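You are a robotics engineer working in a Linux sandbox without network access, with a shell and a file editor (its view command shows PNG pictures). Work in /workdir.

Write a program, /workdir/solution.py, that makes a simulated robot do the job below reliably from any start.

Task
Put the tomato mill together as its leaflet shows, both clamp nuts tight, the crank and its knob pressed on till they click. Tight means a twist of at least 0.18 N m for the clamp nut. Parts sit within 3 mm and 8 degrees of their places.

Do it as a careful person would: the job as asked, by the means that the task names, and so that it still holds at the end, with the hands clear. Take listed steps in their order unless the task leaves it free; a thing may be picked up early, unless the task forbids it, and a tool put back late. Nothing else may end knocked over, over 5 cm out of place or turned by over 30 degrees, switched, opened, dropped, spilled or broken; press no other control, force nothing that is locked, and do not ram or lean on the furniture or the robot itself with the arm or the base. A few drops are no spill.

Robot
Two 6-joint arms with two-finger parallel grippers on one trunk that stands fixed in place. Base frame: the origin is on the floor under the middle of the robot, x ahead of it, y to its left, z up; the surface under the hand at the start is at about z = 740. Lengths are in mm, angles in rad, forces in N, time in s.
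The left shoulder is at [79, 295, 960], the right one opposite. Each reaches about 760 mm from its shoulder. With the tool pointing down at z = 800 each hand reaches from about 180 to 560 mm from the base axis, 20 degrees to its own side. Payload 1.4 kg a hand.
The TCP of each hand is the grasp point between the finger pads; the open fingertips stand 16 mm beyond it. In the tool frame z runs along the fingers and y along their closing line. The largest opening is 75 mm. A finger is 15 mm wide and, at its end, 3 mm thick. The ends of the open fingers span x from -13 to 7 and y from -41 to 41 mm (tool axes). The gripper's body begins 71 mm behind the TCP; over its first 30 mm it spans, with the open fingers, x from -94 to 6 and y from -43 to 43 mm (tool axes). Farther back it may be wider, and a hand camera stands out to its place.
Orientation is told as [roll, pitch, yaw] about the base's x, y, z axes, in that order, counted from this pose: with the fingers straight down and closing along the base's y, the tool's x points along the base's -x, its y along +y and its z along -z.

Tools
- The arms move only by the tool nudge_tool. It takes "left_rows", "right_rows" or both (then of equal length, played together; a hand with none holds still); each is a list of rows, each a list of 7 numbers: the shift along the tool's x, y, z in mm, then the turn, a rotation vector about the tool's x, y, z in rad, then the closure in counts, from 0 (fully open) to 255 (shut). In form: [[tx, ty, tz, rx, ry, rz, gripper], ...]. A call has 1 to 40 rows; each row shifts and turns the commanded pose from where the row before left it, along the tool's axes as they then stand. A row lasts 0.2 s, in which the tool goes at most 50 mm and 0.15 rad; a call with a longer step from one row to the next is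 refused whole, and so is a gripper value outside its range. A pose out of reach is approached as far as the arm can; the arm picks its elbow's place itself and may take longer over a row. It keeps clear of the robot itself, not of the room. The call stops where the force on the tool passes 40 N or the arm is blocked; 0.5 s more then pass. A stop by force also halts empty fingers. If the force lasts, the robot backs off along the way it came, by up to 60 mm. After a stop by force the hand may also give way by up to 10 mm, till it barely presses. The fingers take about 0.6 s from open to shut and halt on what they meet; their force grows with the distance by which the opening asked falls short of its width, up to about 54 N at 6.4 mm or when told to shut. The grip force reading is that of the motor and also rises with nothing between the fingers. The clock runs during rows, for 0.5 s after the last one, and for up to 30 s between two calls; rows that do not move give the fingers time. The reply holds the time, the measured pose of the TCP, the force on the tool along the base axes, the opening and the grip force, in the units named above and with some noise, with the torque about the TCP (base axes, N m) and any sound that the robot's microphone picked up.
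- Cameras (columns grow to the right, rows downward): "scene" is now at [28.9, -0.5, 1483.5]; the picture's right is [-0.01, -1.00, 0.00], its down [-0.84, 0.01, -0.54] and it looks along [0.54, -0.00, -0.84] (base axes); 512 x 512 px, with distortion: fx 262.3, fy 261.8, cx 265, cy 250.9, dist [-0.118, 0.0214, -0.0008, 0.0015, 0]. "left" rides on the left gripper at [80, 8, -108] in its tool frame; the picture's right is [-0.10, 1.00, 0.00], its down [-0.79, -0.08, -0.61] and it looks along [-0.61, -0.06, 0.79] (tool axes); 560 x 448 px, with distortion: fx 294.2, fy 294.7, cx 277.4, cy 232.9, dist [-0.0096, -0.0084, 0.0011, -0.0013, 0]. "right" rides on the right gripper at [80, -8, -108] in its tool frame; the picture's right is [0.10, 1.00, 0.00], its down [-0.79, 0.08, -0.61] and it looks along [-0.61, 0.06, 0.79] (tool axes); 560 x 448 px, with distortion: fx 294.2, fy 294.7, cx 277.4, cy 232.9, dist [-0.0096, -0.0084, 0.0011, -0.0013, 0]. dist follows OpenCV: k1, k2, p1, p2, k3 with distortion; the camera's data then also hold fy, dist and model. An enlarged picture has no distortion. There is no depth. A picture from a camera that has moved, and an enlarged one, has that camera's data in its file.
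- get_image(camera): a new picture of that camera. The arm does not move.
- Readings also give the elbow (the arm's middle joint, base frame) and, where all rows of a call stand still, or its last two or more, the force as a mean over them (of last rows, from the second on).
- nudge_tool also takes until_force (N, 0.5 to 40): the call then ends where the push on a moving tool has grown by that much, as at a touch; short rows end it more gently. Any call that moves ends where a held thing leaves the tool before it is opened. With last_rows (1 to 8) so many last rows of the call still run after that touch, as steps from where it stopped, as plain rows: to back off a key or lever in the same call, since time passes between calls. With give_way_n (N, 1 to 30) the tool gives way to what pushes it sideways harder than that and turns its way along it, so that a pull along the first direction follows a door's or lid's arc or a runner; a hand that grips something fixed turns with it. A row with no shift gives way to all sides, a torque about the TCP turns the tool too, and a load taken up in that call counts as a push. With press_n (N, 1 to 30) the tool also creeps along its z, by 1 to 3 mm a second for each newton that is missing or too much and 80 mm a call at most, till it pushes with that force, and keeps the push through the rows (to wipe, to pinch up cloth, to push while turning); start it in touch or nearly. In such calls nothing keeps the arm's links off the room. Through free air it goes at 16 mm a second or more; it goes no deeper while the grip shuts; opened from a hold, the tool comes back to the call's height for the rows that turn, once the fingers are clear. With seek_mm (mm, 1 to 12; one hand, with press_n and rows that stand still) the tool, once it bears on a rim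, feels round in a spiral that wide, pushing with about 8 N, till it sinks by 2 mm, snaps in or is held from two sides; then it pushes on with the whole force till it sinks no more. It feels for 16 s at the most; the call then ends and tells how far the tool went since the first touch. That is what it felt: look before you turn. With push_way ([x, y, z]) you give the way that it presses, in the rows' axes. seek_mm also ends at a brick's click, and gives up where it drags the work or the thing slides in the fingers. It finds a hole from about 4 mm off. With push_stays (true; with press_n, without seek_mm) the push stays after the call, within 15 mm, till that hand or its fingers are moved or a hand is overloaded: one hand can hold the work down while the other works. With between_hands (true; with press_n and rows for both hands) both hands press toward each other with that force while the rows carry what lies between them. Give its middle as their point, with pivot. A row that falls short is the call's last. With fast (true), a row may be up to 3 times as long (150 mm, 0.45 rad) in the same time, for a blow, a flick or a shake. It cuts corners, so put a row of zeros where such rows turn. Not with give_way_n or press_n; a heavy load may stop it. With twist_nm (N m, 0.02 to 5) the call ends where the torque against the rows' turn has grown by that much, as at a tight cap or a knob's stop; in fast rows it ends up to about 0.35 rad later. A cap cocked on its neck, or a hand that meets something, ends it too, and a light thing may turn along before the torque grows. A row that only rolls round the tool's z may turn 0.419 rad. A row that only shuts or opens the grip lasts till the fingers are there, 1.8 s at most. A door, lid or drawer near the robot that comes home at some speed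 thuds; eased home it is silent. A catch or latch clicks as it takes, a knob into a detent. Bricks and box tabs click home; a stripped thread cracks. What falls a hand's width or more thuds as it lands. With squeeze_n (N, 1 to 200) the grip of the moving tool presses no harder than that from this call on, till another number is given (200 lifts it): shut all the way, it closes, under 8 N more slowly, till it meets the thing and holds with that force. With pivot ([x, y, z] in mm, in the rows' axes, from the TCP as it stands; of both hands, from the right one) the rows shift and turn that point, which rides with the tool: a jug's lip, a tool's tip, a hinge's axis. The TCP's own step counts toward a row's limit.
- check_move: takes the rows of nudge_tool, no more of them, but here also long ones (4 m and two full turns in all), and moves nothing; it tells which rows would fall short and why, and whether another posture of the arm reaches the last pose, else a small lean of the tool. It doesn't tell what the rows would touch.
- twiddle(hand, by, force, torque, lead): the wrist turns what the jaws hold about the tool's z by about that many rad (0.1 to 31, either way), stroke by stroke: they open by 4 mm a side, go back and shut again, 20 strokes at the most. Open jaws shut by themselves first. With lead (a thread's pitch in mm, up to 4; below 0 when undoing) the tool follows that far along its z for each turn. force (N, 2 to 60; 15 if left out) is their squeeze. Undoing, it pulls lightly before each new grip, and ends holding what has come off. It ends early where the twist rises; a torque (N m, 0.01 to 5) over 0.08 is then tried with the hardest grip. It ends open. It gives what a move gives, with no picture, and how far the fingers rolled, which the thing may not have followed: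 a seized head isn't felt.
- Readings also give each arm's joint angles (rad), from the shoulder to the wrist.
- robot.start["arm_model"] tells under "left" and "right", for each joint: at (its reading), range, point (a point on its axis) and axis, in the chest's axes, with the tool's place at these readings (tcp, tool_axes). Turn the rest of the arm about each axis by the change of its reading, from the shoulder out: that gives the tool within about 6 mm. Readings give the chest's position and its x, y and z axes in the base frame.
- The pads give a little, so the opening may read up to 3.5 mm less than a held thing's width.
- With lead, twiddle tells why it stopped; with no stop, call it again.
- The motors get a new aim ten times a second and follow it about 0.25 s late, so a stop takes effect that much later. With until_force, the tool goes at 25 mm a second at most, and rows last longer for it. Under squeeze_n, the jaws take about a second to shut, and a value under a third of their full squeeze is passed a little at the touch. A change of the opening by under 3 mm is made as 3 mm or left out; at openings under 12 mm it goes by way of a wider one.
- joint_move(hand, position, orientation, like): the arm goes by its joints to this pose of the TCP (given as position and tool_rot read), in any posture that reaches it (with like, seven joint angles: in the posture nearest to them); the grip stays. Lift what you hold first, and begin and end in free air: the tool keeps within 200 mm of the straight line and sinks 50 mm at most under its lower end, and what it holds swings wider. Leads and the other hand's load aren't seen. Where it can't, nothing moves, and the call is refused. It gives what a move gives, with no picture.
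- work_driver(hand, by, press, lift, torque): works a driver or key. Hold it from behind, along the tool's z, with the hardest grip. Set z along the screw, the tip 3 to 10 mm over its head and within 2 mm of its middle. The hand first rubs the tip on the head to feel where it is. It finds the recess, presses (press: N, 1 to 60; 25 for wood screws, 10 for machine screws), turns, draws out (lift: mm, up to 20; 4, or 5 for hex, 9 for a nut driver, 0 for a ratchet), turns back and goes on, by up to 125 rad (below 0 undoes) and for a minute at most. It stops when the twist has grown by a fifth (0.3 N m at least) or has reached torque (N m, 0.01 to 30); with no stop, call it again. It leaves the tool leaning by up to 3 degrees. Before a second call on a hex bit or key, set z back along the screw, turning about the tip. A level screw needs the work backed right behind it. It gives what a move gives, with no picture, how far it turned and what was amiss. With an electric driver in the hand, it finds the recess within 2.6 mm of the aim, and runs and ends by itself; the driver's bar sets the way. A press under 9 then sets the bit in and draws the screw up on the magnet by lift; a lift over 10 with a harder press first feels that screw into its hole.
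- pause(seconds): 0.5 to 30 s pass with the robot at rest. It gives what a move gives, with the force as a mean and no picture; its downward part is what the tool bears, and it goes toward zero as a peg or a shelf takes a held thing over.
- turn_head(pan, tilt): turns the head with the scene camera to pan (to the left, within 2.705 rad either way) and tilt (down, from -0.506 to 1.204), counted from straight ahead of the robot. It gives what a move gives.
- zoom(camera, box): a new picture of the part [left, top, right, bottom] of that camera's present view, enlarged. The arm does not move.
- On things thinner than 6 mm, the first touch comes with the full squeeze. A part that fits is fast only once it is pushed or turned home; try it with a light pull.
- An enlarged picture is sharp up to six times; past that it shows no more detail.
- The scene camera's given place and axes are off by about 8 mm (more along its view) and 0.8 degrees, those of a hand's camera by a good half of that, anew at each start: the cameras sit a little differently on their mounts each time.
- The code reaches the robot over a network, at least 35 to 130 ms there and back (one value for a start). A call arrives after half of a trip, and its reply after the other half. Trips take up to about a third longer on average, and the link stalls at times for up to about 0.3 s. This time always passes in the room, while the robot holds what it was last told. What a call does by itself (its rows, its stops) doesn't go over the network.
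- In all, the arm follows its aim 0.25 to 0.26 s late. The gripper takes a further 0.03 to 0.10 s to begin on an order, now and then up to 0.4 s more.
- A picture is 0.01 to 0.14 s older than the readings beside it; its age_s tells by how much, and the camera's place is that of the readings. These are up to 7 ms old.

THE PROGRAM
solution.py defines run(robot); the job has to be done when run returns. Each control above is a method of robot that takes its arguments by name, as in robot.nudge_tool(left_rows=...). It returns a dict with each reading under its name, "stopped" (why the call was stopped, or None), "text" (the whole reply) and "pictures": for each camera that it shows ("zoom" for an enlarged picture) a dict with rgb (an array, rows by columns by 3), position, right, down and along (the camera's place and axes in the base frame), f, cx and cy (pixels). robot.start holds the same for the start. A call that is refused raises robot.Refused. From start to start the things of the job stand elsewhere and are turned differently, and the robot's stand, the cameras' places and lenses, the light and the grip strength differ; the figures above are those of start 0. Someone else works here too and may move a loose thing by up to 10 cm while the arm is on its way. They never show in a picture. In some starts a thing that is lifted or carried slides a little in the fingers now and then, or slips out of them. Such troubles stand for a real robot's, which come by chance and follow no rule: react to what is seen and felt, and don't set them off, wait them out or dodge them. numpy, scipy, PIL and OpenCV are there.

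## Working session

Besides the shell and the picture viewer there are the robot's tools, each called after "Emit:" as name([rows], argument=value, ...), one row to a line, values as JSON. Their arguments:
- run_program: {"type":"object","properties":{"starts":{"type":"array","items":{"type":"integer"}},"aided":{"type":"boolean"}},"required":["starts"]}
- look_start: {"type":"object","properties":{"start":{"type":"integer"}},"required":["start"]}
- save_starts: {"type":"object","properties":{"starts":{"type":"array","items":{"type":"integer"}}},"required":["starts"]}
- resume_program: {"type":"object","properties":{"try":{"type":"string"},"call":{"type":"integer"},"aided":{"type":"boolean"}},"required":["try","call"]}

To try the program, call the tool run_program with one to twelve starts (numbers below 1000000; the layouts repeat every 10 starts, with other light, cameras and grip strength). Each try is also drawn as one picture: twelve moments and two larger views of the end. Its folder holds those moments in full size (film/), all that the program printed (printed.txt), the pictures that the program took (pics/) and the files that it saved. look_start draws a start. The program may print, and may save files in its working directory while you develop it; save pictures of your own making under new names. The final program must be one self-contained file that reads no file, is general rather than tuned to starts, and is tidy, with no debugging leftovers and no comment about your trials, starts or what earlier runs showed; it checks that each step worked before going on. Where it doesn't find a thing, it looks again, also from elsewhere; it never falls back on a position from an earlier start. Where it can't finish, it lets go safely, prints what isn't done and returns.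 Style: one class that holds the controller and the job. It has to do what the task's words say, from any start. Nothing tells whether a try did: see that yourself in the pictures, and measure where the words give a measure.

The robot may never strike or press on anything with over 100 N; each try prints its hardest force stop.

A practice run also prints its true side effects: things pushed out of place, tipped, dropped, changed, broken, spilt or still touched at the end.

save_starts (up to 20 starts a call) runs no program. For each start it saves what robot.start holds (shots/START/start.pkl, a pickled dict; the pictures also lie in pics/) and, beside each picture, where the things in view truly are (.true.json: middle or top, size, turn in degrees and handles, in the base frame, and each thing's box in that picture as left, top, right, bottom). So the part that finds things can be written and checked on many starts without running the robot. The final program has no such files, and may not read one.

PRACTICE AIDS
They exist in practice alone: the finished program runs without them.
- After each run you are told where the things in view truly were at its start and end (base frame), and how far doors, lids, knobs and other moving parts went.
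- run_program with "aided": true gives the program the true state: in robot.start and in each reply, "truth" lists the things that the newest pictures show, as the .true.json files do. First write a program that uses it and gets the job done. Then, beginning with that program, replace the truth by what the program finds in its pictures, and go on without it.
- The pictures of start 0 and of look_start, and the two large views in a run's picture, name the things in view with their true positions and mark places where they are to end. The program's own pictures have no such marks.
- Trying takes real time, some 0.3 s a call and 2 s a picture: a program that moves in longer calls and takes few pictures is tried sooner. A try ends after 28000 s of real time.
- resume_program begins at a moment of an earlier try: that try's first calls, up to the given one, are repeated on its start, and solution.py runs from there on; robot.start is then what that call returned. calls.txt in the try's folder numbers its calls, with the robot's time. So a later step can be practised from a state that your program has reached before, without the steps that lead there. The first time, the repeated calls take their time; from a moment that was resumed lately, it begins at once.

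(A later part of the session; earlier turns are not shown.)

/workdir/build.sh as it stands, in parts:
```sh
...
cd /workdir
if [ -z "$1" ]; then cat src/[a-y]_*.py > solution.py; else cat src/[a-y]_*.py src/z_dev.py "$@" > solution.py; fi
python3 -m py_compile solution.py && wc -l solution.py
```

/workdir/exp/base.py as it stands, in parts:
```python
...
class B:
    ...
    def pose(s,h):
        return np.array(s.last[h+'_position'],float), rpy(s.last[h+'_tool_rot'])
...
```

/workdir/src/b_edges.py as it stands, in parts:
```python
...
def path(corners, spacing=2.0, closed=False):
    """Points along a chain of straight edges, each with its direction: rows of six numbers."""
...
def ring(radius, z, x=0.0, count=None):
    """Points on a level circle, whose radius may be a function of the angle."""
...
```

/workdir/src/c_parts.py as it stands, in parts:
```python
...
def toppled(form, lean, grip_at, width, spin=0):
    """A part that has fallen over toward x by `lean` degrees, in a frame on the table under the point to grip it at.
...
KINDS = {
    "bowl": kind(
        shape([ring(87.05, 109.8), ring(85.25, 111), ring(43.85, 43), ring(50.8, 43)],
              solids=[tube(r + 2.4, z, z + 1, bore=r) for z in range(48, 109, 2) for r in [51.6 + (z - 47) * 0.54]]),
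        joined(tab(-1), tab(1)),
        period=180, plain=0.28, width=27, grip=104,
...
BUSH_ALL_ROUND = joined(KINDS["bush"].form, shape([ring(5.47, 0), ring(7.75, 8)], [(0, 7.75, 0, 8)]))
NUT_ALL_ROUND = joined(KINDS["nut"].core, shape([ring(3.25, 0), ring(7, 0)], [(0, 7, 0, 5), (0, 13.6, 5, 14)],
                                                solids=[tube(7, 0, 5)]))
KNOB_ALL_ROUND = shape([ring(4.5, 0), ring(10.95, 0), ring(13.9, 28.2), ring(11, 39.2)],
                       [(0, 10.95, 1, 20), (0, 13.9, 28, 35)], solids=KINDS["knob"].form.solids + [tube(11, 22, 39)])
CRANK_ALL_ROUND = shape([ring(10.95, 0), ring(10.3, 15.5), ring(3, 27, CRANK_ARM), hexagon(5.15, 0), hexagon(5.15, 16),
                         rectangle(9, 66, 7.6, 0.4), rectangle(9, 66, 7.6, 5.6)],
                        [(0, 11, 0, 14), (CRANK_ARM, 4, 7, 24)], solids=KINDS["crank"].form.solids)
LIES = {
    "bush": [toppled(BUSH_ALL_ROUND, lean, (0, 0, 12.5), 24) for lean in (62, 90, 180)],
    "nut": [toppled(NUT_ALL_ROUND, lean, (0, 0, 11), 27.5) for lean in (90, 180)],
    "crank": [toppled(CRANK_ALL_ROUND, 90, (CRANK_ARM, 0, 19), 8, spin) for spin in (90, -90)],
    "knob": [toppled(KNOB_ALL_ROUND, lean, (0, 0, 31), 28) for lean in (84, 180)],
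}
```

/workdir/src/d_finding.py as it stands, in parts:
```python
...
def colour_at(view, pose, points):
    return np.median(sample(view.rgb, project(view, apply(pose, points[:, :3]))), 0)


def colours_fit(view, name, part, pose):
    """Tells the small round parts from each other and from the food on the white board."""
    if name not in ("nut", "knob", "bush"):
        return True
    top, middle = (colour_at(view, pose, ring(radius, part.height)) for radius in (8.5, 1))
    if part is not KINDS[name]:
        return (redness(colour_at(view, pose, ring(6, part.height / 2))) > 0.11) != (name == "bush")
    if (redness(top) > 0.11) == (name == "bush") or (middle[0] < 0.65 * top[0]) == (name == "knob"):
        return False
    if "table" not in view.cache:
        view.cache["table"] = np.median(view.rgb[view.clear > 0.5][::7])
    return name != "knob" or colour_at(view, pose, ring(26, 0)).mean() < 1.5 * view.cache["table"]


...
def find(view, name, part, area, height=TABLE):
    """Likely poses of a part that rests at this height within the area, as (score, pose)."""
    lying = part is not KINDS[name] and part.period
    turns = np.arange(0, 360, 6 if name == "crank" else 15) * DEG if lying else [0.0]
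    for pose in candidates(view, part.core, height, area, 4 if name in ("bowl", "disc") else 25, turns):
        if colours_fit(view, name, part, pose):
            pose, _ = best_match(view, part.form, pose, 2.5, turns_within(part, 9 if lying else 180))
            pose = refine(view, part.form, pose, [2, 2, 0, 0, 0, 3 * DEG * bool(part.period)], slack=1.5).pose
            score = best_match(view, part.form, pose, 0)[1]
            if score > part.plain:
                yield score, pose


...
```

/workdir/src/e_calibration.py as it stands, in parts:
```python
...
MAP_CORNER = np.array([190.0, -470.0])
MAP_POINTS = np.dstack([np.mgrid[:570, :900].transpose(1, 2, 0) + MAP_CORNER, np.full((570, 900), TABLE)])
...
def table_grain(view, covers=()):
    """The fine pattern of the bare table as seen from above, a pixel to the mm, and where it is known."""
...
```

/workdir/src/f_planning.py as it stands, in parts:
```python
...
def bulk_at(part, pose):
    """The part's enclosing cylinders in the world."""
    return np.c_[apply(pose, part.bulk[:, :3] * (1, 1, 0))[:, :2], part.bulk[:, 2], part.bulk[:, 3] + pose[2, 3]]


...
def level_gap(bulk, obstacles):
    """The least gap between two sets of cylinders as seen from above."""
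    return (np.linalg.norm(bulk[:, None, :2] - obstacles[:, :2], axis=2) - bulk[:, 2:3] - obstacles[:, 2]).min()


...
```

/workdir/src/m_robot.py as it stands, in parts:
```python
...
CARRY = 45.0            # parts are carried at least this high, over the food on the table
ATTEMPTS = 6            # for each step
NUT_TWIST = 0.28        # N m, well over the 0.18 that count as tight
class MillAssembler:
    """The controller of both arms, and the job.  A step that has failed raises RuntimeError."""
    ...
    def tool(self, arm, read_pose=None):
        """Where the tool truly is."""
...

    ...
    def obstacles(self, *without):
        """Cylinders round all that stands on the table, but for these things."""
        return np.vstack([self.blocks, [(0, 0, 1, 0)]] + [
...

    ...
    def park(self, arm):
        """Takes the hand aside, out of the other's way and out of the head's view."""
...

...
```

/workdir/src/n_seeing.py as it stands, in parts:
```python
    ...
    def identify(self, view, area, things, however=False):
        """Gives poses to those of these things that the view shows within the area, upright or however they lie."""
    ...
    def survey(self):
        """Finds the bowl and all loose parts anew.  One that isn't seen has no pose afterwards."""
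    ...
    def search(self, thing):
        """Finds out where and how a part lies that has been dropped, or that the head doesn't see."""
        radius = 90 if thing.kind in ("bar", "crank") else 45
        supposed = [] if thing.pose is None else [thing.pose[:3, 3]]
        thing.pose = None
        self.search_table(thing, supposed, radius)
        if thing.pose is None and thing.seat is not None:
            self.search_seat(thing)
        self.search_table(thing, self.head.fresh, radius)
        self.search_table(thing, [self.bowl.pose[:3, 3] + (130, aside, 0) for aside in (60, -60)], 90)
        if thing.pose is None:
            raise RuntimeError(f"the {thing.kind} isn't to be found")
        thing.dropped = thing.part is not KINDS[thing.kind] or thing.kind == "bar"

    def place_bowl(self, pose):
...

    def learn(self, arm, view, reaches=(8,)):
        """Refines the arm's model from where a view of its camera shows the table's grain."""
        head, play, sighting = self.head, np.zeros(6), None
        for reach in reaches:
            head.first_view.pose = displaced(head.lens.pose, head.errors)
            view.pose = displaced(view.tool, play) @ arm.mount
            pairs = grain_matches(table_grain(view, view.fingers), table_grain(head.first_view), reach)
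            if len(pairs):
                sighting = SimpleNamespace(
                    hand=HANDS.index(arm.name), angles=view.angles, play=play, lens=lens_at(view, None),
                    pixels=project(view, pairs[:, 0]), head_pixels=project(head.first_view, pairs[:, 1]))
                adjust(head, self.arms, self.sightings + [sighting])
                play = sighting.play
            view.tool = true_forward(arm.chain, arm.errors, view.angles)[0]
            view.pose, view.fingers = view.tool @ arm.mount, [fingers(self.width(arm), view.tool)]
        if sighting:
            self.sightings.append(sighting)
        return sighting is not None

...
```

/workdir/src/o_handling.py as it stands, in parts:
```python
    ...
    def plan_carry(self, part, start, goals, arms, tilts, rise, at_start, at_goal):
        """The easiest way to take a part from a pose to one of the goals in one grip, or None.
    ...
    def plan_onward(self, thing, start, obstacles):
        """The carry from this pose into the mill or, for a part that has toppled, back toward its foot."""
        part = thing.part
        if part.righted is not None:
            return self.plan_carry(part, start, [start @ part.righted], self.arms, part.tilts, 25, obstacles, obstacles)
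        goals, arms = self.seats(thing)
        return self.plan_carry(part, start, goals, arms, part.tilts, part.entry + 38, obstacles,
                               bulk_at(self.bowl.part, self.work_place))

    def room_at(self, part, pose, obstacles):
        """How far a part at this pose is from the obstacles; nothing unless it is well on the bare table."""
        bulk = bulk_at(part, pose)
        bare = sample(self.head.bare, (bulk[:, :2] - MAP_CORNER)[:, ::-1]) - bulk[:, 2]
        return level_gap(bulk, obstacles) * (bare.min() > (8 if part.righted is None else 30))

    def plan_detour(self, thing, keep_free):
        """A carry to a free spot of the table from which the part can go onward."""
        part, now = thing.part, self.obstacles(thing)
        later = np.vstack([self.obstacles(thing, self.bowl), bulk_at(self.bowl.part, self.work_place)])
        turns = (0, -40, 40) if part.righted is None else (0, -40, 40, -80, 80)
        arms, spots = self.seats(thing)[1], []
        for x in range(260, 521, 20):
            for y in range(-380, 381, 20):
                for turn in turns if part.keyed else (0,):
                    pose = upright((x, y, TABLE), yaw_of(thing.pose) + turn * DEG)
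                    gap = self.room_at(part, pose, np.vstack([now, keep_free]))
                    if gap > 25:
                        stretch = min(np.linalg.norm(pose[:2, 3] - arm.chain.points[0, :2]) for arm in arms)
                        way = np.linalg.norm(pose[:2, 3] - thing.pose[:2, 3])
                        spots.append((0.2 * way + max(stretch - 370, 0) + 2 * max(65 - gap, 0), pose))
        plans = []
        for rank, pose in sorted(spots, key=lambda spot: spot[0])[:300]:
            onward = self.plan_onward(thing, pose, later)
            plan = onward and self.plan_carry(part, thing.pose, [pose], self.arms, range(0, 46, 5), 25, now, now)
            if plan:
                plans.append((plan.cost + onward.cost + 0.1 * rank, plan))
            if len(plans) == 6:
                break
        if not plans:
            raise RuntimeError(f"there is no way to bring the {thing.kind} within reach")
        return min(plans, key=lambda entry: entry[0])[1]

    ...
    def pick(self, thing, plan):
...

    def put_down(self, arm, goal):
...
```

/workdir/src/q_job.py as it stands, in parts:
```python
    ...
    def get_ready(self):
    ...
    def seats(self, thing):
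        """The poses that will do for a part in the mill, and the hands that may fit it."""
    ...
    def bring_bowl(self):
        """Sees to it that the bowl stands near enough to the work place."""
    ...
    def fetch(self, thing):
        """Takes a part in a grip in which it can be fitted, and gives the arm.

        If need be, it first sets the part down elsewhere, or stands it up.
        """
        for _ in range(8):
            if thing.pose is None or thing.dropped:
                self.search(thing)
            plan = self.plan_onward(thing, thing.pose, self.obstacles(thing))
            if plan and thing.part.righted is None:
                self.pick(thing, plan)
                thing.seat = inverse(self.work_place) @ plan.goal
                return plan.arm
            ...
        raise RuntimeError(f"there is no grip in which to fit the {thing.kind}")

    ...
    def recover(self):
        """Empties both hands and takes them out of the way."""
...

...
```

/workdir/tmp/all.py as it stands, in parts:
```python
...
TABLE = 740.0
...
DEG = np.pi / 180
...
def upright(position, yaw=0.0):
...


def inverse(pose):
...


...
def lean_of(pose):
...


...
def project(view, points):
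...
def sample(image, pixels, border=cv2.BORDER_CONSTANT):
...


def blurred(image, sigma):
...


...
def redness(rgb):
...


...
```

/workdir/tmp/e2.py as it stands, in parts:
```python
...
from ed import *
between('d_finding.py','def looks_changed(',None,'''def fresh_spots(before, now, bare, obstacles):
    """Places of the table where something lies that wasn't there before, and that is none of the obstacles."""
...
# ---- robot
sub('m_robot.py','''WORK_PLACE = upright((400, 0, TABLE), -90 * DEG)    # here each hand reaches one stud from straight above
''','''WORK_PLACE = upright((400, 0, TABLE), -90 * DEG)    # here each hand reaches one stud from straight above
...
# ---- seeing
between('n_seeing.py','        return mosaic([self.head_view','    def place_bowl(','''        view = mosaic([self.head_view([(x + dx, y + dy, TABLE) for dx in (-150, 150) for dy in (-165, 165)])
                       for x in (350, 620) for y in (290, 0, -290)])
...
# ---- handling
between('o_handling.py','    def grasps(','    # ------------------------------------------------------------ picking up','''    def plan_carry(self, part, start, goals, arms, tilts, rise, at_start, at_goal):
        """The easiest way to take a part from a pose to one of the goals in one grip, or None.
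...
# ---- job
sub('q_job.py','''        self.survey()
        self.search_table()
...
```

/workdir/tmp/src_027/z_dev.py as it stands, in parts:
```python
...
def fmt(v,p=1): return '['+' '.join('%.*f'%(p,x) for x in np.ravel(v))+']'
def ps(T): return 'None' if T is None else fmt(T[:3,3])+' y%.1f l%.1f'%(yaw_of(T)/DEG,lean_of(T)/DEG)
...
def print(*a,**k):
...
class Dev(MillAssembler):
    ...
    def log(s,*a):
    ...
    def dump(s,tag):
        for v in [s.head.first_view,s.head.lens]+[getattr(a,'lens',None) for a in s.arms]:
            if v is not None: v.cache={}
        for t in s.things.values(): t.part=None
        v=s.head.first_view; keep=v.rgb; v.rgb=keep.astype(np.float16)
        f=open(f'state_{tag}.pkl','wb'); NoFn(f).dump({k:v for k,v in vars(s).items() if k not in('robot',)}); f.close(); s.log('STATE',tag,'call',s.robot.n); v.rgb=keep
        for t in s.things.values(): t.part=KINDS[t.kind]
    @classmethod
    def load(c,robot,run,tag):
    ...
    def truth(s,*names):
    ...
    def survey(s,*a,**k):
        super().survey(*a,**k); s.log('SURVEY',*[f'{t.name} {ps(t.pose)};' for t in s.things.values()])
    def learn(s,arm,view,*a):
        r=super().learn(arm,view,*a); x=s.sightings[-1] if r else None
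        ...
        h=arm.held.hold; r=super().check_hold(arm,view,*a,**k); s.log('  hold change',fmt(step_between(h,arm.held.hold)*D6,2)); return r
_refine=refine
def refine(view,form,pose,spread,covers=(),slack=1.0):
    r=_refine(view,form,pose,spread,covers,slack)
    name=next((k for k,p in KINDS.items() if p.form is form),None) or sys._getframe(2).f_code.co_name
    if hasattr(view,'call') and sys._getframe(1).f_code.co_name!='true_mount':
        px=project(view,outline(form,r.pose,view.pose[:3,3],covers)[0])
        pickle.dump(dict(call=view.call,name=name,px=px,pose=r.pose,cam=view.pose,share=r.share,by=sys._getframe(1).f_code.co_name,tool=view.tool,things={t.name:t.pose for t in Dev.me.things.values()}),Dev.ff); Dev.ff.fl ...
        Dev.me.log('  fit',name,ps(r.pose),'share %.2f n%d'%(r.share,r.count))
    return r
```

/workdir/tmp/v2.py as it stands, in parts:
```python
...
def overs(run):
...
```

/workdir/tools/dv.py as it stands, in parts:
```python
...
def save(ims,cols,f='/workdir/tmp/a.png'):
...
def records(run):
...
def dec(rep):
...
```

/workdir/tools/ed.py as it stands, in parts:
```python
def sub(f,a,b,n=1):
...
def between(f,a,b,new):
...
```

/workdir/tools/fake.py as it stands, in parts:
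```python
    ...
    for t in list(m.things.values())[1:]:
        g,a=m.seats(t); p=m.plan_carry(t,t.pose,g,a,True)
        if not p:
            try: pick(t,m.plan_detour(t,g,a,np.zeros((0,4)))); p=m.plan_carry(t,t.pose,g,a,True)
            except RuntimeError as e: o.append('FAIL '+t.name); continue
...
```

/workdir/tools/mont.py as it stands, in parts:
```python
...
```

```bash
cd /workdir && cat > tmp/e3.py <<'E'
import sys; sys.path.insert(0,'tools')
from ed import *
sub('n_seeing.py','''        thing.dropped = thing.part is not KINDS[thing.kind] or thing.kind == "bar"
''','')
between('q_job.py','            plan = self.plan_onward(thing, thing.pose, self.obstacles(thing))','        raise RuntimeError(f"there is no grip','''            standing, obstacles = thing.part.righted is None, self.obstacles(thing)
            plan = self.plan_onward(thing, thing.pose, obstacles)
            if plan and standing:
                self.pick(thing, plan)
                thing.seat = inverse(self.work_place) @ plan.goal
                return plan.arm
            if not plan or self.room_at(thing.part, thing.pose, obstacles) < 25:
                plan = self.plan_detour(thing, np.zeros((0, 4)))
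            self.pick(thing, plan)
            self.put_down(plan.arm, plan.goal)
''')
between('o_handling.py','    def room_at(','    def plan_detour','''    def room_at(self, part, pose, obstacles):
        """How far a part at this pose is from the obstacles, and from all else that isn't bare table."""
        bulk = bulk_at(part, pose)
        bare = sample(self.head.bare, (bulk[:, :2] - MAP_CORNER)[:, ::-1]) - bulk[:, 2]
        return min(level_gap(bulk, obstacles), bare.min() + 15)

''')
sub('o_handling.py','turns = (0, -40, 40) if part.righted is None else (0, -40, 40, -80, 80)','turns, least = ((0, -40, 40), 25) if part.righted is None else ((0, -40, 40, -80, 80), 45)')
sub('o_handling.py','turns if part.keyed else','turns if part.period > 90 else')
sub('o_handling.py','if gap > 25:','if gap > least:')
between('d_finding.py','    lying = part is not','    for pose in candidates','''    lying = part.righted is not None and part.period
    turns = np.arange(0, 360, 6 if name == "crank" else 15) * DEG if lying else [90 * DEG]
''')
sub('d_finding.py','''    top, middle = (colour_at(view, pose, ring(radius, part.height)) for radius in (8.5, 1))
    if part is not KINDS[name]:
        return (redness(colour_at(view, pose, ring(6, part.height / 2))) > 0.11) != (name == "bush")
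''','''    if part.righted is not None:
        return (redness(colour_at(view, pose, ring(6, part.height / 2))) > 0.11) != (name == "bush")
    top, middle = (colour_at(view, pose, ring(radius, part.height)) for radius in (8.5, 1))
''')
sub('m_robot.py','ATTEMPTS = 6 ','ATTEMPTS = 8 ')
# dev
sub('z_dev.py','''        for t in s.things.values(): t.part=None
''','''        P=[t.part for t in s.things.values()]
        for t in s.things.values(): t.part=[p is t.part for p in [KINDS[t.kind]]+LIES.get(t.kind,[])].index(True)
''')
sub('z_dev.py','''; v.rgb=keep
        for t in s.things.values(): t.part=KINDS[t.kind]''','''; v.rgb=keep
        for t,p in zip(s.things.values(),P): t.part=p''')
sub('z_dev.py','''        for t in s.things.values(): t.part=KINDS[t.kind]
''','''        for t in s.things.values(): t.part=([KINDS[t.kind]]+LIES.get(t.kind,[]))[t.part or 0]; vars(t).setdefault('dropped',False); vars(t).setdefault('catches',0)
''')
sub('z_dev.py','''    def learn(s''','''    def identify(s,view,area,things,however=False):
        Dev.mute=True; super().identify(view,area,things,however); Dev.mute=False
        if however:
            t=things[0]; s.log('FOUND',t.name,fmt(area,0),ps(t.pose),'lie %.0f'%(lean_of(t.part.form.lie)/DEG),sorted(Dev.found,reverse=True)[:5])
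            if t.pose is not None: refine(view,t.part.form,t.pose,[.01]*3+[0]*3)
        Dev.found.clear()
    mute=False; found=[]
    def learn(s''')
sub('z_dev.py',"for t in s.things.values()])\n","for t in s.things.values()],'fresh',*[fmt(p[:2],0) for p in s.head.fresh])\n")
sub('z_dev.py',"    if hasattr(view,'call') and","    if not Dev.mute and hasattr(view,'call') and")
sub('z_dev.py',"_refine=refine","""_find=find
def find(view,name,part,area,height=TABLE):
    r=list(_find(view,name,part,area,height))
    if r: Dev.found.append((round(float(max(s for s,_ in r)),2),round(lean_of(part.form.lie)/DEG+height-TABLE)))
    return r
_refine=refine""")
sub('/workdir/tools/fake.py','g,a=m.seats(t); p=m.plan_carry(t,t.pose,g,a,True)','p=m.plan_onward(t,t.pose,m.obstacles(t))')
sub('/workdir/tools/fake.py','m.plan_detour(t,g,a,np.zeros((0,4)))); p=m.plan_carry(t,t.pose,g,a,True)','m.plan_detour(t,np.zeros((0,4)))); p=m.plan_onward(t,t.pose,m.obstacles(t))')
E
python3 tmp/e3.py && cat > exp/topple.py <<'E'
def run(robot):
    import traceback
    m=Dev(robot); m.get_ready(); m.bring_bowl(); m.survey(); m.dump('ready')
    flip=int(abs(robot.start['left_position'][0])*10)%2
    def tip(t,part):
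        t.part=part
        for _ in range(3):
            o=m.obstacles(t); p=m.plan_onward(t,t.pose,o); ok=p and m.room_at(part,t.pose,o)>25
            if not ok: p=m.plan_detour(t,np.zeros((0,4)))
            m.pick(t,p); m.put_down(p.arm,p.goal)
            if ok: break
        t.dropped=True; m.search(t); m.truth(t.kind)
    def pusher(form,lean,at,w,spin=0):
        part=toppled(form,lean,at,w,spin); part.righted=toppled(form,lean+72,at,w,spin).form.lie@inverse(part.form.lie); return part
    for n,form,at,w,spin in (('bush',BUSH_ALL_ROUND,(0,0,12.5),24,0),('nut 1',NUT_ALL_ROUND,(0,0,11),27.5,0),('knob',KNOB_ALL_ROUND,(0,0,31),28,0),('crank',CRANK_ALL_ROUND,(56,0,19),8,90-180*flip)):
        t=m.things[n]
        try:
            part=pusher(form,0,at,w,spin); part.grip=max(at[2]-8,3)
            t.pose=t.pose@inverse(part.form.lie) if spin else upright(t.pose[:3,3],90*DEG)
            if not spin: part.period=0
            tip(t,part)
            if flip and n in ('bush','nut 1') and t.part.righted is not None: tip(t,pusher(form,lean_of(t.part.form.lie)/DEG,at,w))
            m.survey(); a=m.fetch(t); m.put_down(a,t.origin); t.seat=None; m.park(a); m.truth(t.kind); m.log('SAYS righted',n)
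        except Exception: m.log(traceback.format_exc()); m.recover(); m.survey()
E
./build.sh exp/topple.py && (python3 tools/fake.py 0 1 2 3 4 > tmp/o1 & python3 tools/fake.py 5 6 7 8 9 > tmp/o2; wait; cat tmp/o1 tmp/o2 | sed 's/ t[0-9]* (/(/g')
```

```text
1957 solution.py
0 4s nut 1 r(367,111)>(320,-200) c6; bush l(421,-44)>(280,-140) c5; disc l(446,-146)>(320,380) c15; PULL l t15 33/33; |; disc:l15 c6; paddle:r45 c19; bar:r10 c8; bush:l15 c6; nut 1:r0 c12; nut 2:l0 c15; crank:l15 c10; knob:l10 c4
1 4s disc r(353,-139)>(340,-240) c1; knob l(360,104)>(280,140) c0; bush r(405,-15)>(280,-140) c0; PULL l t35 33/33; |; disc:r15 c6; paddle:r10 c7; bar:r15 c8; bush:l15 c6; nut 1 l(656,172)>(340,360) c15; nut 1:l0 c12; nut 2:l0 c12; crank:l15 c6; knob:r10 c5
2 3s nut 1 r(309,-75)>(300,-200) c0; bush l(378,-44)>(280,140) c2; PULL r t10 19/34; PULL l t10 15/15; |; disc:r15 c6; paddle:r25 c10; bar:r10 c8; bush:r15 c6; nut 1:r0 c12; nut 2:l0 c19; crank l(593,147)>(320,340) c13; crank:l15 c8; knob:l10 c4
3 3s disc l(356,-114)>(320,300) c6; bush l(392,41)>(300,160) c2; nut 1 r(420,-17)>(280,-180) c8; PULL l t30 32/32; |; disc:l15 c6; paddle:r40 c16; bar:r10 c8; bush:l15 c6; nut 1:r0 c12; nut 2:l0 c12; crank:l15 c9; knob:l10 c4
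4 1s nut 2 r(329,-12)>(440,-280) c0; bush l(362,132)>(320,180) c0; PULL l t15 33/33; |; disc:r15 c6; paddle:r20 c9; bar:r25 c15; bush:l15 c6; nut 1:l0 c16; nut 2:r0 c12; crank:l15 c14; knob:l10 c4
5 2s nut 1 r(426,-23)>(340,-200) c12; PULL l t20 32/32; |; disc:r15 c6; paddle:r40 c17; bar:r10 c8; bush:l15 c6; nut 1:r0 c12; nut 2:l0 c21; crank:l15 c21; knob:l10 c4
6 2s knob l(361,38)>(340,260) c0; bush r(374,-96)>(280,-140) c2; PULL l t35 32/32; |; disc:r15 c6; paddle:r20 c8; bar:r10 c8; bush:l15 c6; nut 1:l0 c12; nut 2:l0 c14; crank:l15 c13; knob:l10 c4
7 2s bush l(330,104)>(300,180) c1; disc r(460,-149)>(320,-200) c0; PULL l t10 32/32; |; disc:r15 c6; paddle:r30 c14; bar:r10 c8; bush:l15 c6; nut 1 l(645,276)>(340,360) c12; nut 1:l0 c12; nut 2:l0 c28; crank:l15 c13; knob:l10 c4
8 2s nut 1 l(349,98)>(340,200) c0; bush l(367,46)>(340,300) c4; nut 2 r(382,-113)>(420,-200) c4; PULL l t15 29/29; |; disc:r15 c6; paddle:r40 c16; bar:r10 c8; bush:l15 c6; nut 1:l0 c12; nut 2:r0 c12; crank:l15 c19; knob:r10 c4
9 3s disc r(343,-8)>(320,-220) c0; PULL l t20 32/32; |; disc:r15 c6; paddle:r10 c4; bar:r10 c8; bush:l15 c19; nut 1 l(339,222)>(300,-160) c6; nut 1:r0 c14; nut 2 l(624,254)>(340,260) c11; nut 2:l0 c12; crank:l0 c16; knob r(622,-160)>(420,-220) c12; knob:r10 c4
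```

Emit:
run_program(starts=[55,57,59,64], aided=true)

```text
start 55: the program crashed; ended at 401 s after 174 calls; force stops 0; side effects: mill nut0 is still touched; mill bowl is still touched; picture: runs/029_start55/film.png
truly, at the start (base frame, mm): tomato mill bowl middle [582.0, 74.0, 805.0], turned -90.0 degrees; sieve disc middle [497.0, -145.0, 751.0], turned -3.0 degrees; mill paddle middle [642.0, -142.0, 789.0], turned 105.0 degrees; bridge bar middle [528.0, -260.0, 754.0], turned 12.0 degrees; bearing bush middle [326.0, 221.0, 748.0], turned 157.0 degrees; clamp nut middle [426.0, -23.0, 747.0], turned -63.0 degrees; clamp nut middle [554.0, 261.0, 747.0], turned 21.0 degrees; mill crank middle [321.0, 142.0, 753.0], turned 41.0 degrees; crank knob middle [435.0, 239.0, 760.0], turned 33.0 degrees; wooden rest middle [528.0, -260.0, 746.0], turned 12.0 degrees; mozzarella slice middle [507.0, 378.0, 754.0], turned -90.0 degrees; mozzarella slice middle [510.0, 442.0, 754.0], turned 90.0 degrees; tomato half middle [576.0, 442.0, 756.0], turned 127.0 degrees; prep board middle [607.0, 410.0, 744.0], turned -90.0 degrees
truly, at the end (base frame, mm): tomato mill bowl middle [456.0, 17.0, 805.0], turned -178.0 degrees; sieve disc middle [497.0, -145.0, 751.0], turned -3.0 degrees; mill paddle middle [642.0, -142.0, 789.0], turned 105.0 degrees; bridge bar middle [528.0, -260.0, 754.0], turned 12.0 degrees; bearing bush middle [303.0, 316.0, 750.0], turned 168.0 degrees; clamp nut middle [266.0, -177.0, 795.0], turned -47.0 degrees; clamp nut middle [554.0, 261.0, 747.0], turned 21.0 degrees; mill crank middle [321.0, 142.0, 753.0], turned 41.0 degrees; crank knob middle [435.0, 239.0, 760.0], turned 33.0 degrees; mozzarella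 slice middle [510.0, 442.0, 754.0], turned 90.0 degrees; mozzarella slice middle [507.0, 378.0, 754.0], turned -90.0 degrees; tomato half middle [576.0, 442.0, 756.0], turned 127.0 degrees; sausage slice middle [573.0, 378.0, 754.0], turned -53.0 degrees; prep board middle [607.0, 410.0, 744.0], turned -90.0 degrees
Traceback (most recent call last):
  File "solution.py", line 1954, in run
    tip(t,part)
    ~~~^^^^^^^^
  File "solution.py", line 1943, in tip
    m.pick(t,p); m.put_down(p.arm,p.goal)
                 ~~~~~~~~~~^^^^^^^^^^^^^^
  File "solution.py", line 1399, in put_down
    self.glide(arm, raised(tool, -3), 3)
    ~~~~~~~~~~^^^^^^^^^^^^^^^^^^^^^^^^^^
  File "solution.py", line 1024, in glide
    self.nudge(arm, [step * (k + 1) / count for k in range(count)])
    ~~~~~~~~~~^^^^^^^^^^^^^^^^^^^^^^^^^^^^^^^^^^^^^^^^^^^^^^^^^^^^^
  File "solution.py", line 1018, in nudge
    return self.send(arm, [self.posture(arm, displaced(aim, np.asarray(step, float))) for step in steps], **options)
           ~~~~~~~~~^^^^^^^^^^^^^^^^^^^^^^^^^^^^^^^^^^^^^^^^^^^^^^^^^^^^^^^^^^^^^^^^^^^^^^^^^^^^^^^^^^^^^^^^^^^^^^^^
  File "solution.py", line 1879, in send
    try: return super().send(arm,postures,**o)
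                ~~~~~~~~~~~~^^^^^^^^^^^^^^^^^^
  File "solution.py", line 1008, in send
    raise RuntimeError(f"the {arm.name} hand was {stop}")
RuntimeError: the right hand was stopped in row 13 (right hand): the arm was blocked (forearm on something outside); the commanded pose is now the measured one

During handling of the above exception, another exception occurred:

Traceback (most recent call last):
  File "solution.py", line 1957, in run
    except Exception: m.log(traceback.format_exc()); m.recover(); m.survey()
                                                     ~~~~~~~~~^^
  File "solution.py", line 1915, in recover
    s.truth(); s.dump('rec%d'%s.robot.n); super().recover()
               ~~~~~~^^^^^^^^^^^^^^^^^^^
  File "solution.py", line 1862, in dump
    for t in s.things.values(): t.part=[p is t.part for p in [KINDS[t.kind]]+LIES.get(t.kind,[])].index(True)
                                       ~~~~~~~~~~~~~~~~~~~~~~~~~~~~~~~~~~~~~~~~~~~~~~~~~~~~~~~~~~~~~~~~^^^^^^
ValueError: True is not in list

start 57: the program crashed; ended at 231 s after 88 calls; force stops 0; side effects: none; picture: runs/029_start57/film.png
truly, at the start (base frame, mm): tomato mill bowl middle [532.0, 74.0, 805.0], turned -90.0 degrees; sieve disc middle [460.0, -149.0, 751.0], turned 1.0 degrees; mill paddle middle [594.0, -140.0, 789.0], turned 94.0 degrees; bridge bar middle [503.0, -265.0, 754.0], turned -6.0 degrees; bearing bush middle [330.0, 104.0, 748.0], turned -74.0 degrees; clamp nut middle [645.0, 276.0, 747.0], turned -99.0 degrees; clamp nut middle [575.0, 254.0, 747.0], turned 171.0 degrees; mill crank middle [464.0, 294.0, 753.0], turned -28.0 degrees; crank knob middle [375.0, 231.0, 760.0], turned 8.0 degrees; wooden rest middle [503.0, -265.0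, 746.0], turned -6.0 degrees; mozzarella slice middle [457.0, 378.0, 754.0], turned -90.0 degrees; mozzarella slice middle [460.0, 442.0, 754.0], turned 90.0 degrees; tomato half middle [526.0, 442.0, 756.0], turned 127.0 degrees
truly, at the end (base frame, mm): tomato mill bowl middle [453.0, -2.0, 805.0], turned -178.0 degrees; sieve disc middle [298.0, -207.0, 751.0], turned 11.0 degrees; mill paddle middle [594.0, -140.0, 789.0], turned 94.0 degrees; bridge bar middle [503.0, -265.0, 754.0], turned -6.0 degrees; bearing bush middle [330.0, 104.0, 748.0], turned -74.0 degrees; clamp nut middle [645.0, 276.0, 747.0], turned -99.0 degrees; clamp nut middle [575.0, 254.0, 747.0], turned 171.0 degrees; mill crank middle [464.0, 294.0, 753.0], turned -28.0 degrees; crank knob middle [375.0, 231.0, 760.0], turned 8.0 degrees; mozzarella slice middle [460.0, 442.0, 754.0], turned 90.0 degrees; mozzarella slice middle [457.0, 378.0, 754.0], turned -90.0 degrees; tomato half middle [526.0, 442.0, 756.0], turned 127.0 degrees; sausage slice middle [523.0, 378.0, 754.0], turned -53.0 degrees; prep board middle [557.0, 410.0, 744.0], turned -90.0 degrees; wooden rest middle [503.0, -265.0, 746.0], turned -6.0 degrees; tomato half middle [592.0, 442.0, 756.0], turned 164.0 degrees
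Traceback (most recent call last):
  File "solution.py", line 1954, in run
    tip(t,part)
    ~~~^^^^^^^^
  File "solution.py", line 1942, in tip
    if not ok: p=m.plan_detour(t,np.zeros((0,4)))
                 ~~~~~~~~~~~~~^^^^^^^^^^^^^^^^^^^
  File "solution.py", line 1360, in plan_detour
    raise RuntimeError(f"there is no way to bring the {thing.kind} within reach")
RuntimeError: there is no way to bring the bush within reach

During handling of the above exception, another exception occurred:

Traceback (most recent call last):
  File "solution.py", line 1957, in run
    except Exception: m.log(traceback.format_exc()); m.recover(); m.survey()
                                                     ~~~~~~~~~^^
  File "solution.py", line 1915, in recover
    s.truth(); s.dump('rec%d'%s.robot.n); super().recover()
               ~~~~~~^^^^^^^^^^^^^^^^^^^
  File "solution.py", line 1862, in dump
    for t in s.things.values(): t.part=[p is t.part for p in [KINDS[t.kind]]+LIES.get(t.kind,[])].index(True)
                                       ~~~~~~~~~~~~~~~~~~~~~~~~~~~~~~~~~~~~~~~~~~~~~~~~~~~~~~~~~~~~~~~~^^^^^^
ValueError: True is not in list

start 59: the program crashed; ended at 126 s after 45 calls; force stops 0; side effects: none; picture: runs/029_start59/film.png
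truly, at the start (base frame, mm): tomato mill bowl middle [532.0, 24.0, 805.0], turned -90.0 degrees; sieve disc middle [343.0, -8.0, 751.0], turned -178.0 degrees; mill paddle middle [525.0, -206.0, 789.0], turned -8.0 degrees; bridge bar middle [496.0, -324.0, 754.0], turned -3.0 degrees; bearing bush middle [388.0, 170.0, 748.0], turned -128.0 degrees; clamp nut middle [624.0, 254.0, 747.0], turned 15.0 degrees; clamp nut middle [339.0, 222.0, 747.0], turned -80.0 degrees; mill crank middle [463.0, 213.0, 753.0], turned -29.0 degrees; crank knob middle [622.0, -160.0, 760.0], turned -121.0 degrees; mozzarella slice middle [457.0, 328.0, 754.0], turned -90.0 degrees; mozzarella slice middle [460.0, 392.0, 754.0], turned 90.0 degrees; sausage slice middle [523.0, 328.0, 754.0], turned -53.0 degrees; tomato half middle [526.0, 392.0, 756.0], turned 127.0 degrees; prep board middle [557.0, 360.0, 744.0], turned -90.0 degrees; sausage slice middle [589.0, 328.0, 754.0], turned -16.0 degrees; tomato half middle [592.0, 392.0, 756.0], turned 164.0 degrees
truly, at the end (base frame, mm): tomato mill bowl middle [532.0, 24.0, 805.0], turned -90.0 degrees; sieve disc middle [401.0, -9.0, 752.0], turned -178.0 degrees; mill paddle middle [525.0, -206.0, 789.0], turned -8.0 degrees; bridge bar middle [496.0, -324.0, 754.0], turned -3.0 degrees; bearing bush middle [388.0, 170.0, 748.0], turned -128.0 degrees; clamp nut middle [624.0, 254.0, 747.0], turned 15.0 degrees; clamp nut middle [339.0, 222.0, 747.0], turned -80.0 degrees; mill crank middle [463.0, 213.0, 753.0], turned -29.0 degrees; crank knob middle [622.0, -160.0, 760.0], turned -121.0 degrees; mozzarella slice middle [460.0, 392.0, 754.0], turned 90.0 degrees; mozzarella slice middle [457.0, 328.0, 754.0], turned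 -90.0 degrees; wooden rest middle [496.0, -324.0, 746.0], turned -3.0 degrees; tomato half middle [526.0, 392.0, 756.0], turned 127.0 degrees; sausage slice middle [523.0, 328.0, 754.0], turned -53.0 degrees; prep board middle [557.0, 360.0, 744.0], turned -90.0 degrees; sausage slice middle [589.0, 328.0, 754.0], turned -16.0 degrees
Traceback (most recent call last):
  File "solution.py", line 1936, in run
    m=Dev(robot); m.get_ready(); m.bring_bowl(); m.survey(); m.dump('ready')
                                 ~~~~~~~~~~~~^^
  File "solution.py", line 1732, in bring_bowl
    if self.make_room():
       ~~~~~~~~~~~~~~^^
  File "solution.py", line 1719, in make_room
    self.pick(thing, plan)
    ~~~~~~~~~^^^^^^^^^^^^^
  File "solution.py", line 1898, in pick
    s.log('PICK',thing.name,plan.arm.name,ps(thing.pose),'tool',ps(plan.pick@pose_of(axes=FINGERS_DOWN)),'goal',ps(plan.goal),'cost %.1f'%plan.cost); return super().pick(thing,plan)
                                                                                                                                                             ~~~~~~~~~~~~^^^^^^^^^^^^
  File "solution.py", line 1389, in pick
    self.grip(thing, plan)
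    ~~~~~~~~~^^^^^^^^^^^^^
  File "solution.py", line 1375, in grip
    raise RuntimeError(f"the {thing.kind} isn't where it was")
RuntimeError: the disc isn't where it was

start 64: the program crashed; ended at 252 s after 107 calls; force stops 0; side effects: none; picture: runs/029_start64/film.png
truly, at the start (base frame, mm): tomato mill bowl middle [513.0, 34.0, 805.0], turned -88.0 degrees; sieve disc middle [336.0, -206.0, 751.0], turned 138.0 degrees; mill paddle middle [559.0, -204.0, 789.0], turned 93.0 degrees; bridge bar middle [625.0, -310.0, 754.0], turned 11.0 degrees; bearing bush middle [362.0, 132.0, 748.0], turned 27.0 degrees; clamp nut middle [261.0, 101.0, 747.0], turned 179.0 degrees; clamp nut middle [329.0, -12.0, 747.0], turned 25.0 degrees; mill crank middle [530.0, 234.0, 753.0], turned 95.0 degrees; crank knob middle [425.0, 242.0, 760.0], turned 149.0 degrees; wooden rest middle [625.0, -310.0, 746.0], turned 11.0 degrees; mozzarella slice middle [457.0, 328.0, 754.0], turned -90.0 degrees; sausage slice middle [523.0, 328.0, 754.0], turned -53.0 degrees; mozzarella slice middle [460.0, 392.0, 754.0], turned 90.0 degrees
truly, at the end (base frame, mm): tomato mill bowl middle [439.0, 0.0, 805.0], turned -179.0 degrees; sieve disc middle [336.0, -206.0, 751.0], turned 138.0 degrees; mill paddle middle [559.0, -204.0, 789.0], turned 93.0 degrees; bridge bar middle [625.0, -310.0, 754.0], turned 11.0 degrees; bearing bush middle [291.0, 264.0, 748.0], turned 37.0 degrees; clamp nut middle [261.0, 101.0, 747.0], turned 179.0 degrees; clamp nut middle [427.0, -285.0, 747.0], turned -55.0 degrees; mill crank middle [530.0, 234.0, 753.0], turned 95.0 degrees; crank knob middle [425.0, 242.0, 760.0], turned 149.0 degrees; mozzarella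 slice middle [457.0, 328.0, 754.0], turned -90.0 degrees; sausage slice middle [523.0, 328.0, 754.0], turned -53.0 degrees; tomato half middle [526.0, 392.0, 756.0], turned 127.0 degrees; prep board middle [557.0, 360.0, 744.0], turned -90.0 degrees; sausage slice middle [589.0, 328.0, 754.0], turned -16.0 degrees; tomato half middle [592.0, 392.0, 756.0], turned 164.0 degrees; sausage slice middle [655.0, 328.0, 754.0], turned 21.0 degrees
Traceback (most recent call last):
  File "solution.py", line 1954, in run
    tip(t,part)
    ~~~^^^^^^^^
  File "solution.py", line 1943, in tip
    m.pick(t,p); m.put_down(p.arm,p.goal)
    ~~~~~~^^^^^
  File "solution.py", line 1898, in pick
    s.log('PICK',thing.name,plan.arm.name,ps(thing.pose),'tool',ps(plan.pick@pose_of(axes=FINGERS_DOWN)),'goal',ps(plan.goal),'cost %.1f'%plan.cost); return super().pick(thing,plan)
                                                                                                                                                             ~~~~~~~~~~~~^^^^^^^^^^^^
  File "solution.py", line 1389, in pick
    self.grip(thing, plan)
    ~~~~~~~~~^^^^^^^^^^^^^
  File "solution.py", line 1375, in grip
    raise RuntimeError(f"the {thing.kind} isn't where it was")
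RuntimeError: the bush isn't where it was

During handling of the above exception, another exception occurred:

Traceback (most recent call last):
  File "solution.py", line 1957, in run
    except Exception: m.log(traceback.format_exc()); m.recover(); m.survey()
                                                     ~~~~~~~~~^^
  File "solution.py", line 1915, in recover
    s.truth(); s.dump('rec%d'%s.robot.n); super().recover()
               ~~~~~~^^^^^^^^^^^^^^^^^^^
  File "solution.py", line 1862, in dump
    for t in s.things.values(): t.part=[p is t.part for p in [KINDS[t.kind]]+LIES.get(t.kind,[])].index(True)
                                       ~~~~~~~~~~~~~~~~~~~~~~~~~~~~~~~~~~~~~~~~~~~~~~~~~~~~~~~~~~~~~~~~^^^^^^
ValueError: True is not in list
```

```bash
cd /workdir && grep "FOUND\|PICK\|TRUTH\|SAYS" runs/029_start55/log.txt | cut -c1-210 | tail -12; grep " mv" runs/029_start55/log.txt | tail -4 | cut -c1-140; python3 - <<'E'
import sys; sys.path.insert(0,'tools')
from dv import *
R=records('029_start55'); r=[x for x in R if x[0]=='nudge_tool'][-1][2]; print(r['right_joint angles'],r['right_elbow'])
m=MillAssembler(SimpleNamespace(start=dec(R[0][2]))); print(m.arms[1].chain.points, m.arms[1].chain.tool[:3,3])
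E
ls runs/029_start55/film | tail -1; python3 tools/mont.py tmp/a.png 2 1.2 runs/029_start55/film/11_* runs/029_start55/film/10_*
```

```text
42 t91 r243 PICK nut 1 right [422.0 -26.0 740.0] y72.0 l0.0 tool [418.9 -27.9 760.6] y32.0 l30.0 goal [340.0 -200.0 740.0] y62.0 l0.0 cost 13.8
85 t203 r414 PICK bush left [321.8 218.8 740.0] y90.0 l0.0 tool [321.8 218.8 760.5] y-90.0 l0.0 goal [300.0 320.0 740.0] y90.0 l0.0 cost 16.0
101 t251 r465 PICK bush left [299.9 321.5 740.0] y90.1 l0.0 tool [299.9 315.6 761.1] y90.1 l38.0 goal [299.9 309.6 748.9] y90.1 l72.0 cost 41.2
122 t287 r509 FOUND bush [255 345 263 353] [300.1 317.8 740.0] y96.5 l0.0 lie 62 [(0.98, 62)]
123 t287 r511 TRUTH bush [303 316] y168 t63 z[732 769];
133 t320 r564 FOUND bush [441 621 -18 162] [468.2 6.4 740.0] y-129.5 l0.0 lie 62 [(0.51, 62)]
    m.survey(); a=m.fetch(t); m.put_down(a,t.origin); t.seat=None; m.park(a); m.truth(t.kind); m.log('SAYS righted',n)
134 t320 r571 TRUTH bowl [456 16] y-178 t0 z[740 870]; disc [497 -145] y-3 t0 z[740 763]; paddle [642 -142] y105 t0 z[740 837]; bar [528 -260] y12 t0 z[752 757]; bush [303 316] y168 t63 z[732 769]; nut [347 -19
144 t333 r608 PICK nut 1 right [342.2 -199.1 740.0] y90.0 l0.0 tool [342.2 -199.9 759.9] y90.0 l10.0 goal [260.0 -180.0 740.0] y90.0 l0.0 cost 13.4
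161 t381 r654 PICK nut 1 right [258.8 -179.6 740.0] y90.1 l0.0 tool [258.9 -185.5 759.6] y90.1 l38.0 goal [258.9 -190.0 751.4] y90.1 l72.0 cost 30.8
174 t400 r683 TRUTH bowl [456 17] y-178 t0 z[740 870]; disc [497 -145] y-3 t0 z[740 763]; paddle [642 -142] y105 t0 z[740 837]; bar [528 -260] y12 t0 z[752 757]; bush [303 316] y168 t63 z[732 769]; nut [266 -17
169 t392 r666   mv6 r [254.8 -182.5 801.8] y89.8 l38.1 lag [2.9 -0.9 2.2 0.1 -0.4 -0.1] F [0.4 0.0 -2.2] M [0.04 -0.07 -0.03] Fm [] w 26.9 
170 t395 r671   mv13 r [259.1 -171.8 806.7] y90.2 l33.1 lag [-0.1 -2.0 1.1 -0.7 -0.1 -0.1] F [-0.5 -1.5 -0.2] M [0.01 -0.01 0.00] Fm [] w 26
172 t397 r675   mv6 r [261.5 -171.8 799.7] y89.7 l33.4 lag [-2.7 -5.0 -35.7 -0.7 0.1 -0.0] F [-2.7 -4.2 7.2] M [-0.25 0.19 0.00] Fm [] w 26.
173 t400 r680   mv15 r [259.6 -174.8 806.0] y90.3 l34.5 lag [0.0 0.0 0.0 0.0 0.0 0.0] F [0.6 -0.2 1.3] M [-0.13 0.09 0.03] Fm [] w 26.7 {'st
[0.955, 0.672, 0.0, 1.951, 0.963, 1.946, -0.468] [167.1, -150.1, 1167.0]
[[  60.  -300.1  919. ]
 [  80.  -299.9  959.9]
 [ 199.3 -299.2 1195.4]
 [ 441.2 -297.6 1124.2]
 [ 481.4 -297.4 1050.5]
 [ 442.2 -297.8 1014.9]] [ 399.3 -298.7  883.5]
11_401s.png
```

View /workdir/tmp/a.png

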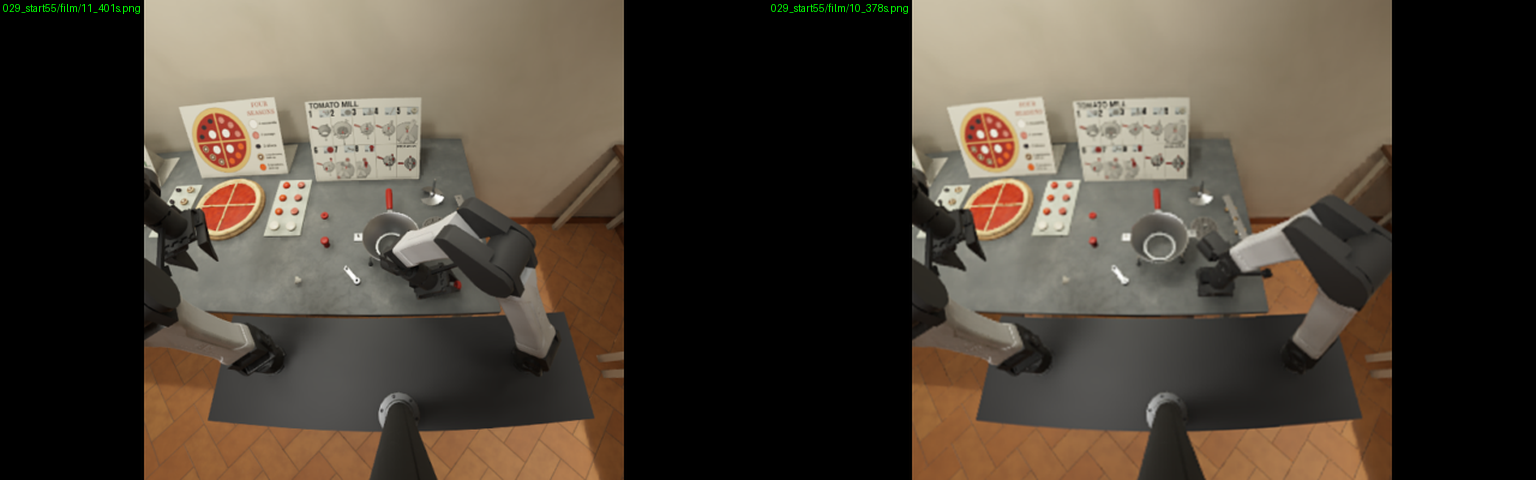

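```bash
cd /workdir && cat > tmp/v3.py <<'E'
import sys; sys.path.insert(0,'tools'); sys.path.insert(0,'tmp')
from dv import *
from v2 import overs
ims=[]
for run in ('029_start55','027_start40'):
    a,v=overs(run)
    old,new=(sample(blurred(w.rgb,1.5),project(w,MAP_POINTS))+20 for w in (a,v))
    d=np.abs(np.log(new/old)).max(2); k=table_grain(v)[1]; print(np.percentile(d[k>0],[50,90,99]))
    im=np.dstack([np.clip(d*600,0,255),np.clip(d*600,0,255),k*120]).astype(np.uint8)
    ims+=[cv2.resize(x[::-1,::-1],None,fx=.7,fy=.7) for x in ((new-20).astype(np.uint8),im)]
save(ims,2)
E
python3 tmp/v3.py; grep SURVEY runs/029_start55/log.txt | sed 's/.*fresh/fresh/'
```

```text
[0.01 0.3  0.77]
[0.02 0.28 0.74]
fresh
fresh [242 -470] [190 -447] [287 -469]
fresh [248 -470] [190 -446] [293 -469]
fresh [759 55] [248 -470] [190 -446] [370 -98]
fresh [759 55] [247 -470] [727 -51] [190 -446]
fresh [759 55] [247 -470] [372 -99] [727 -51]
```

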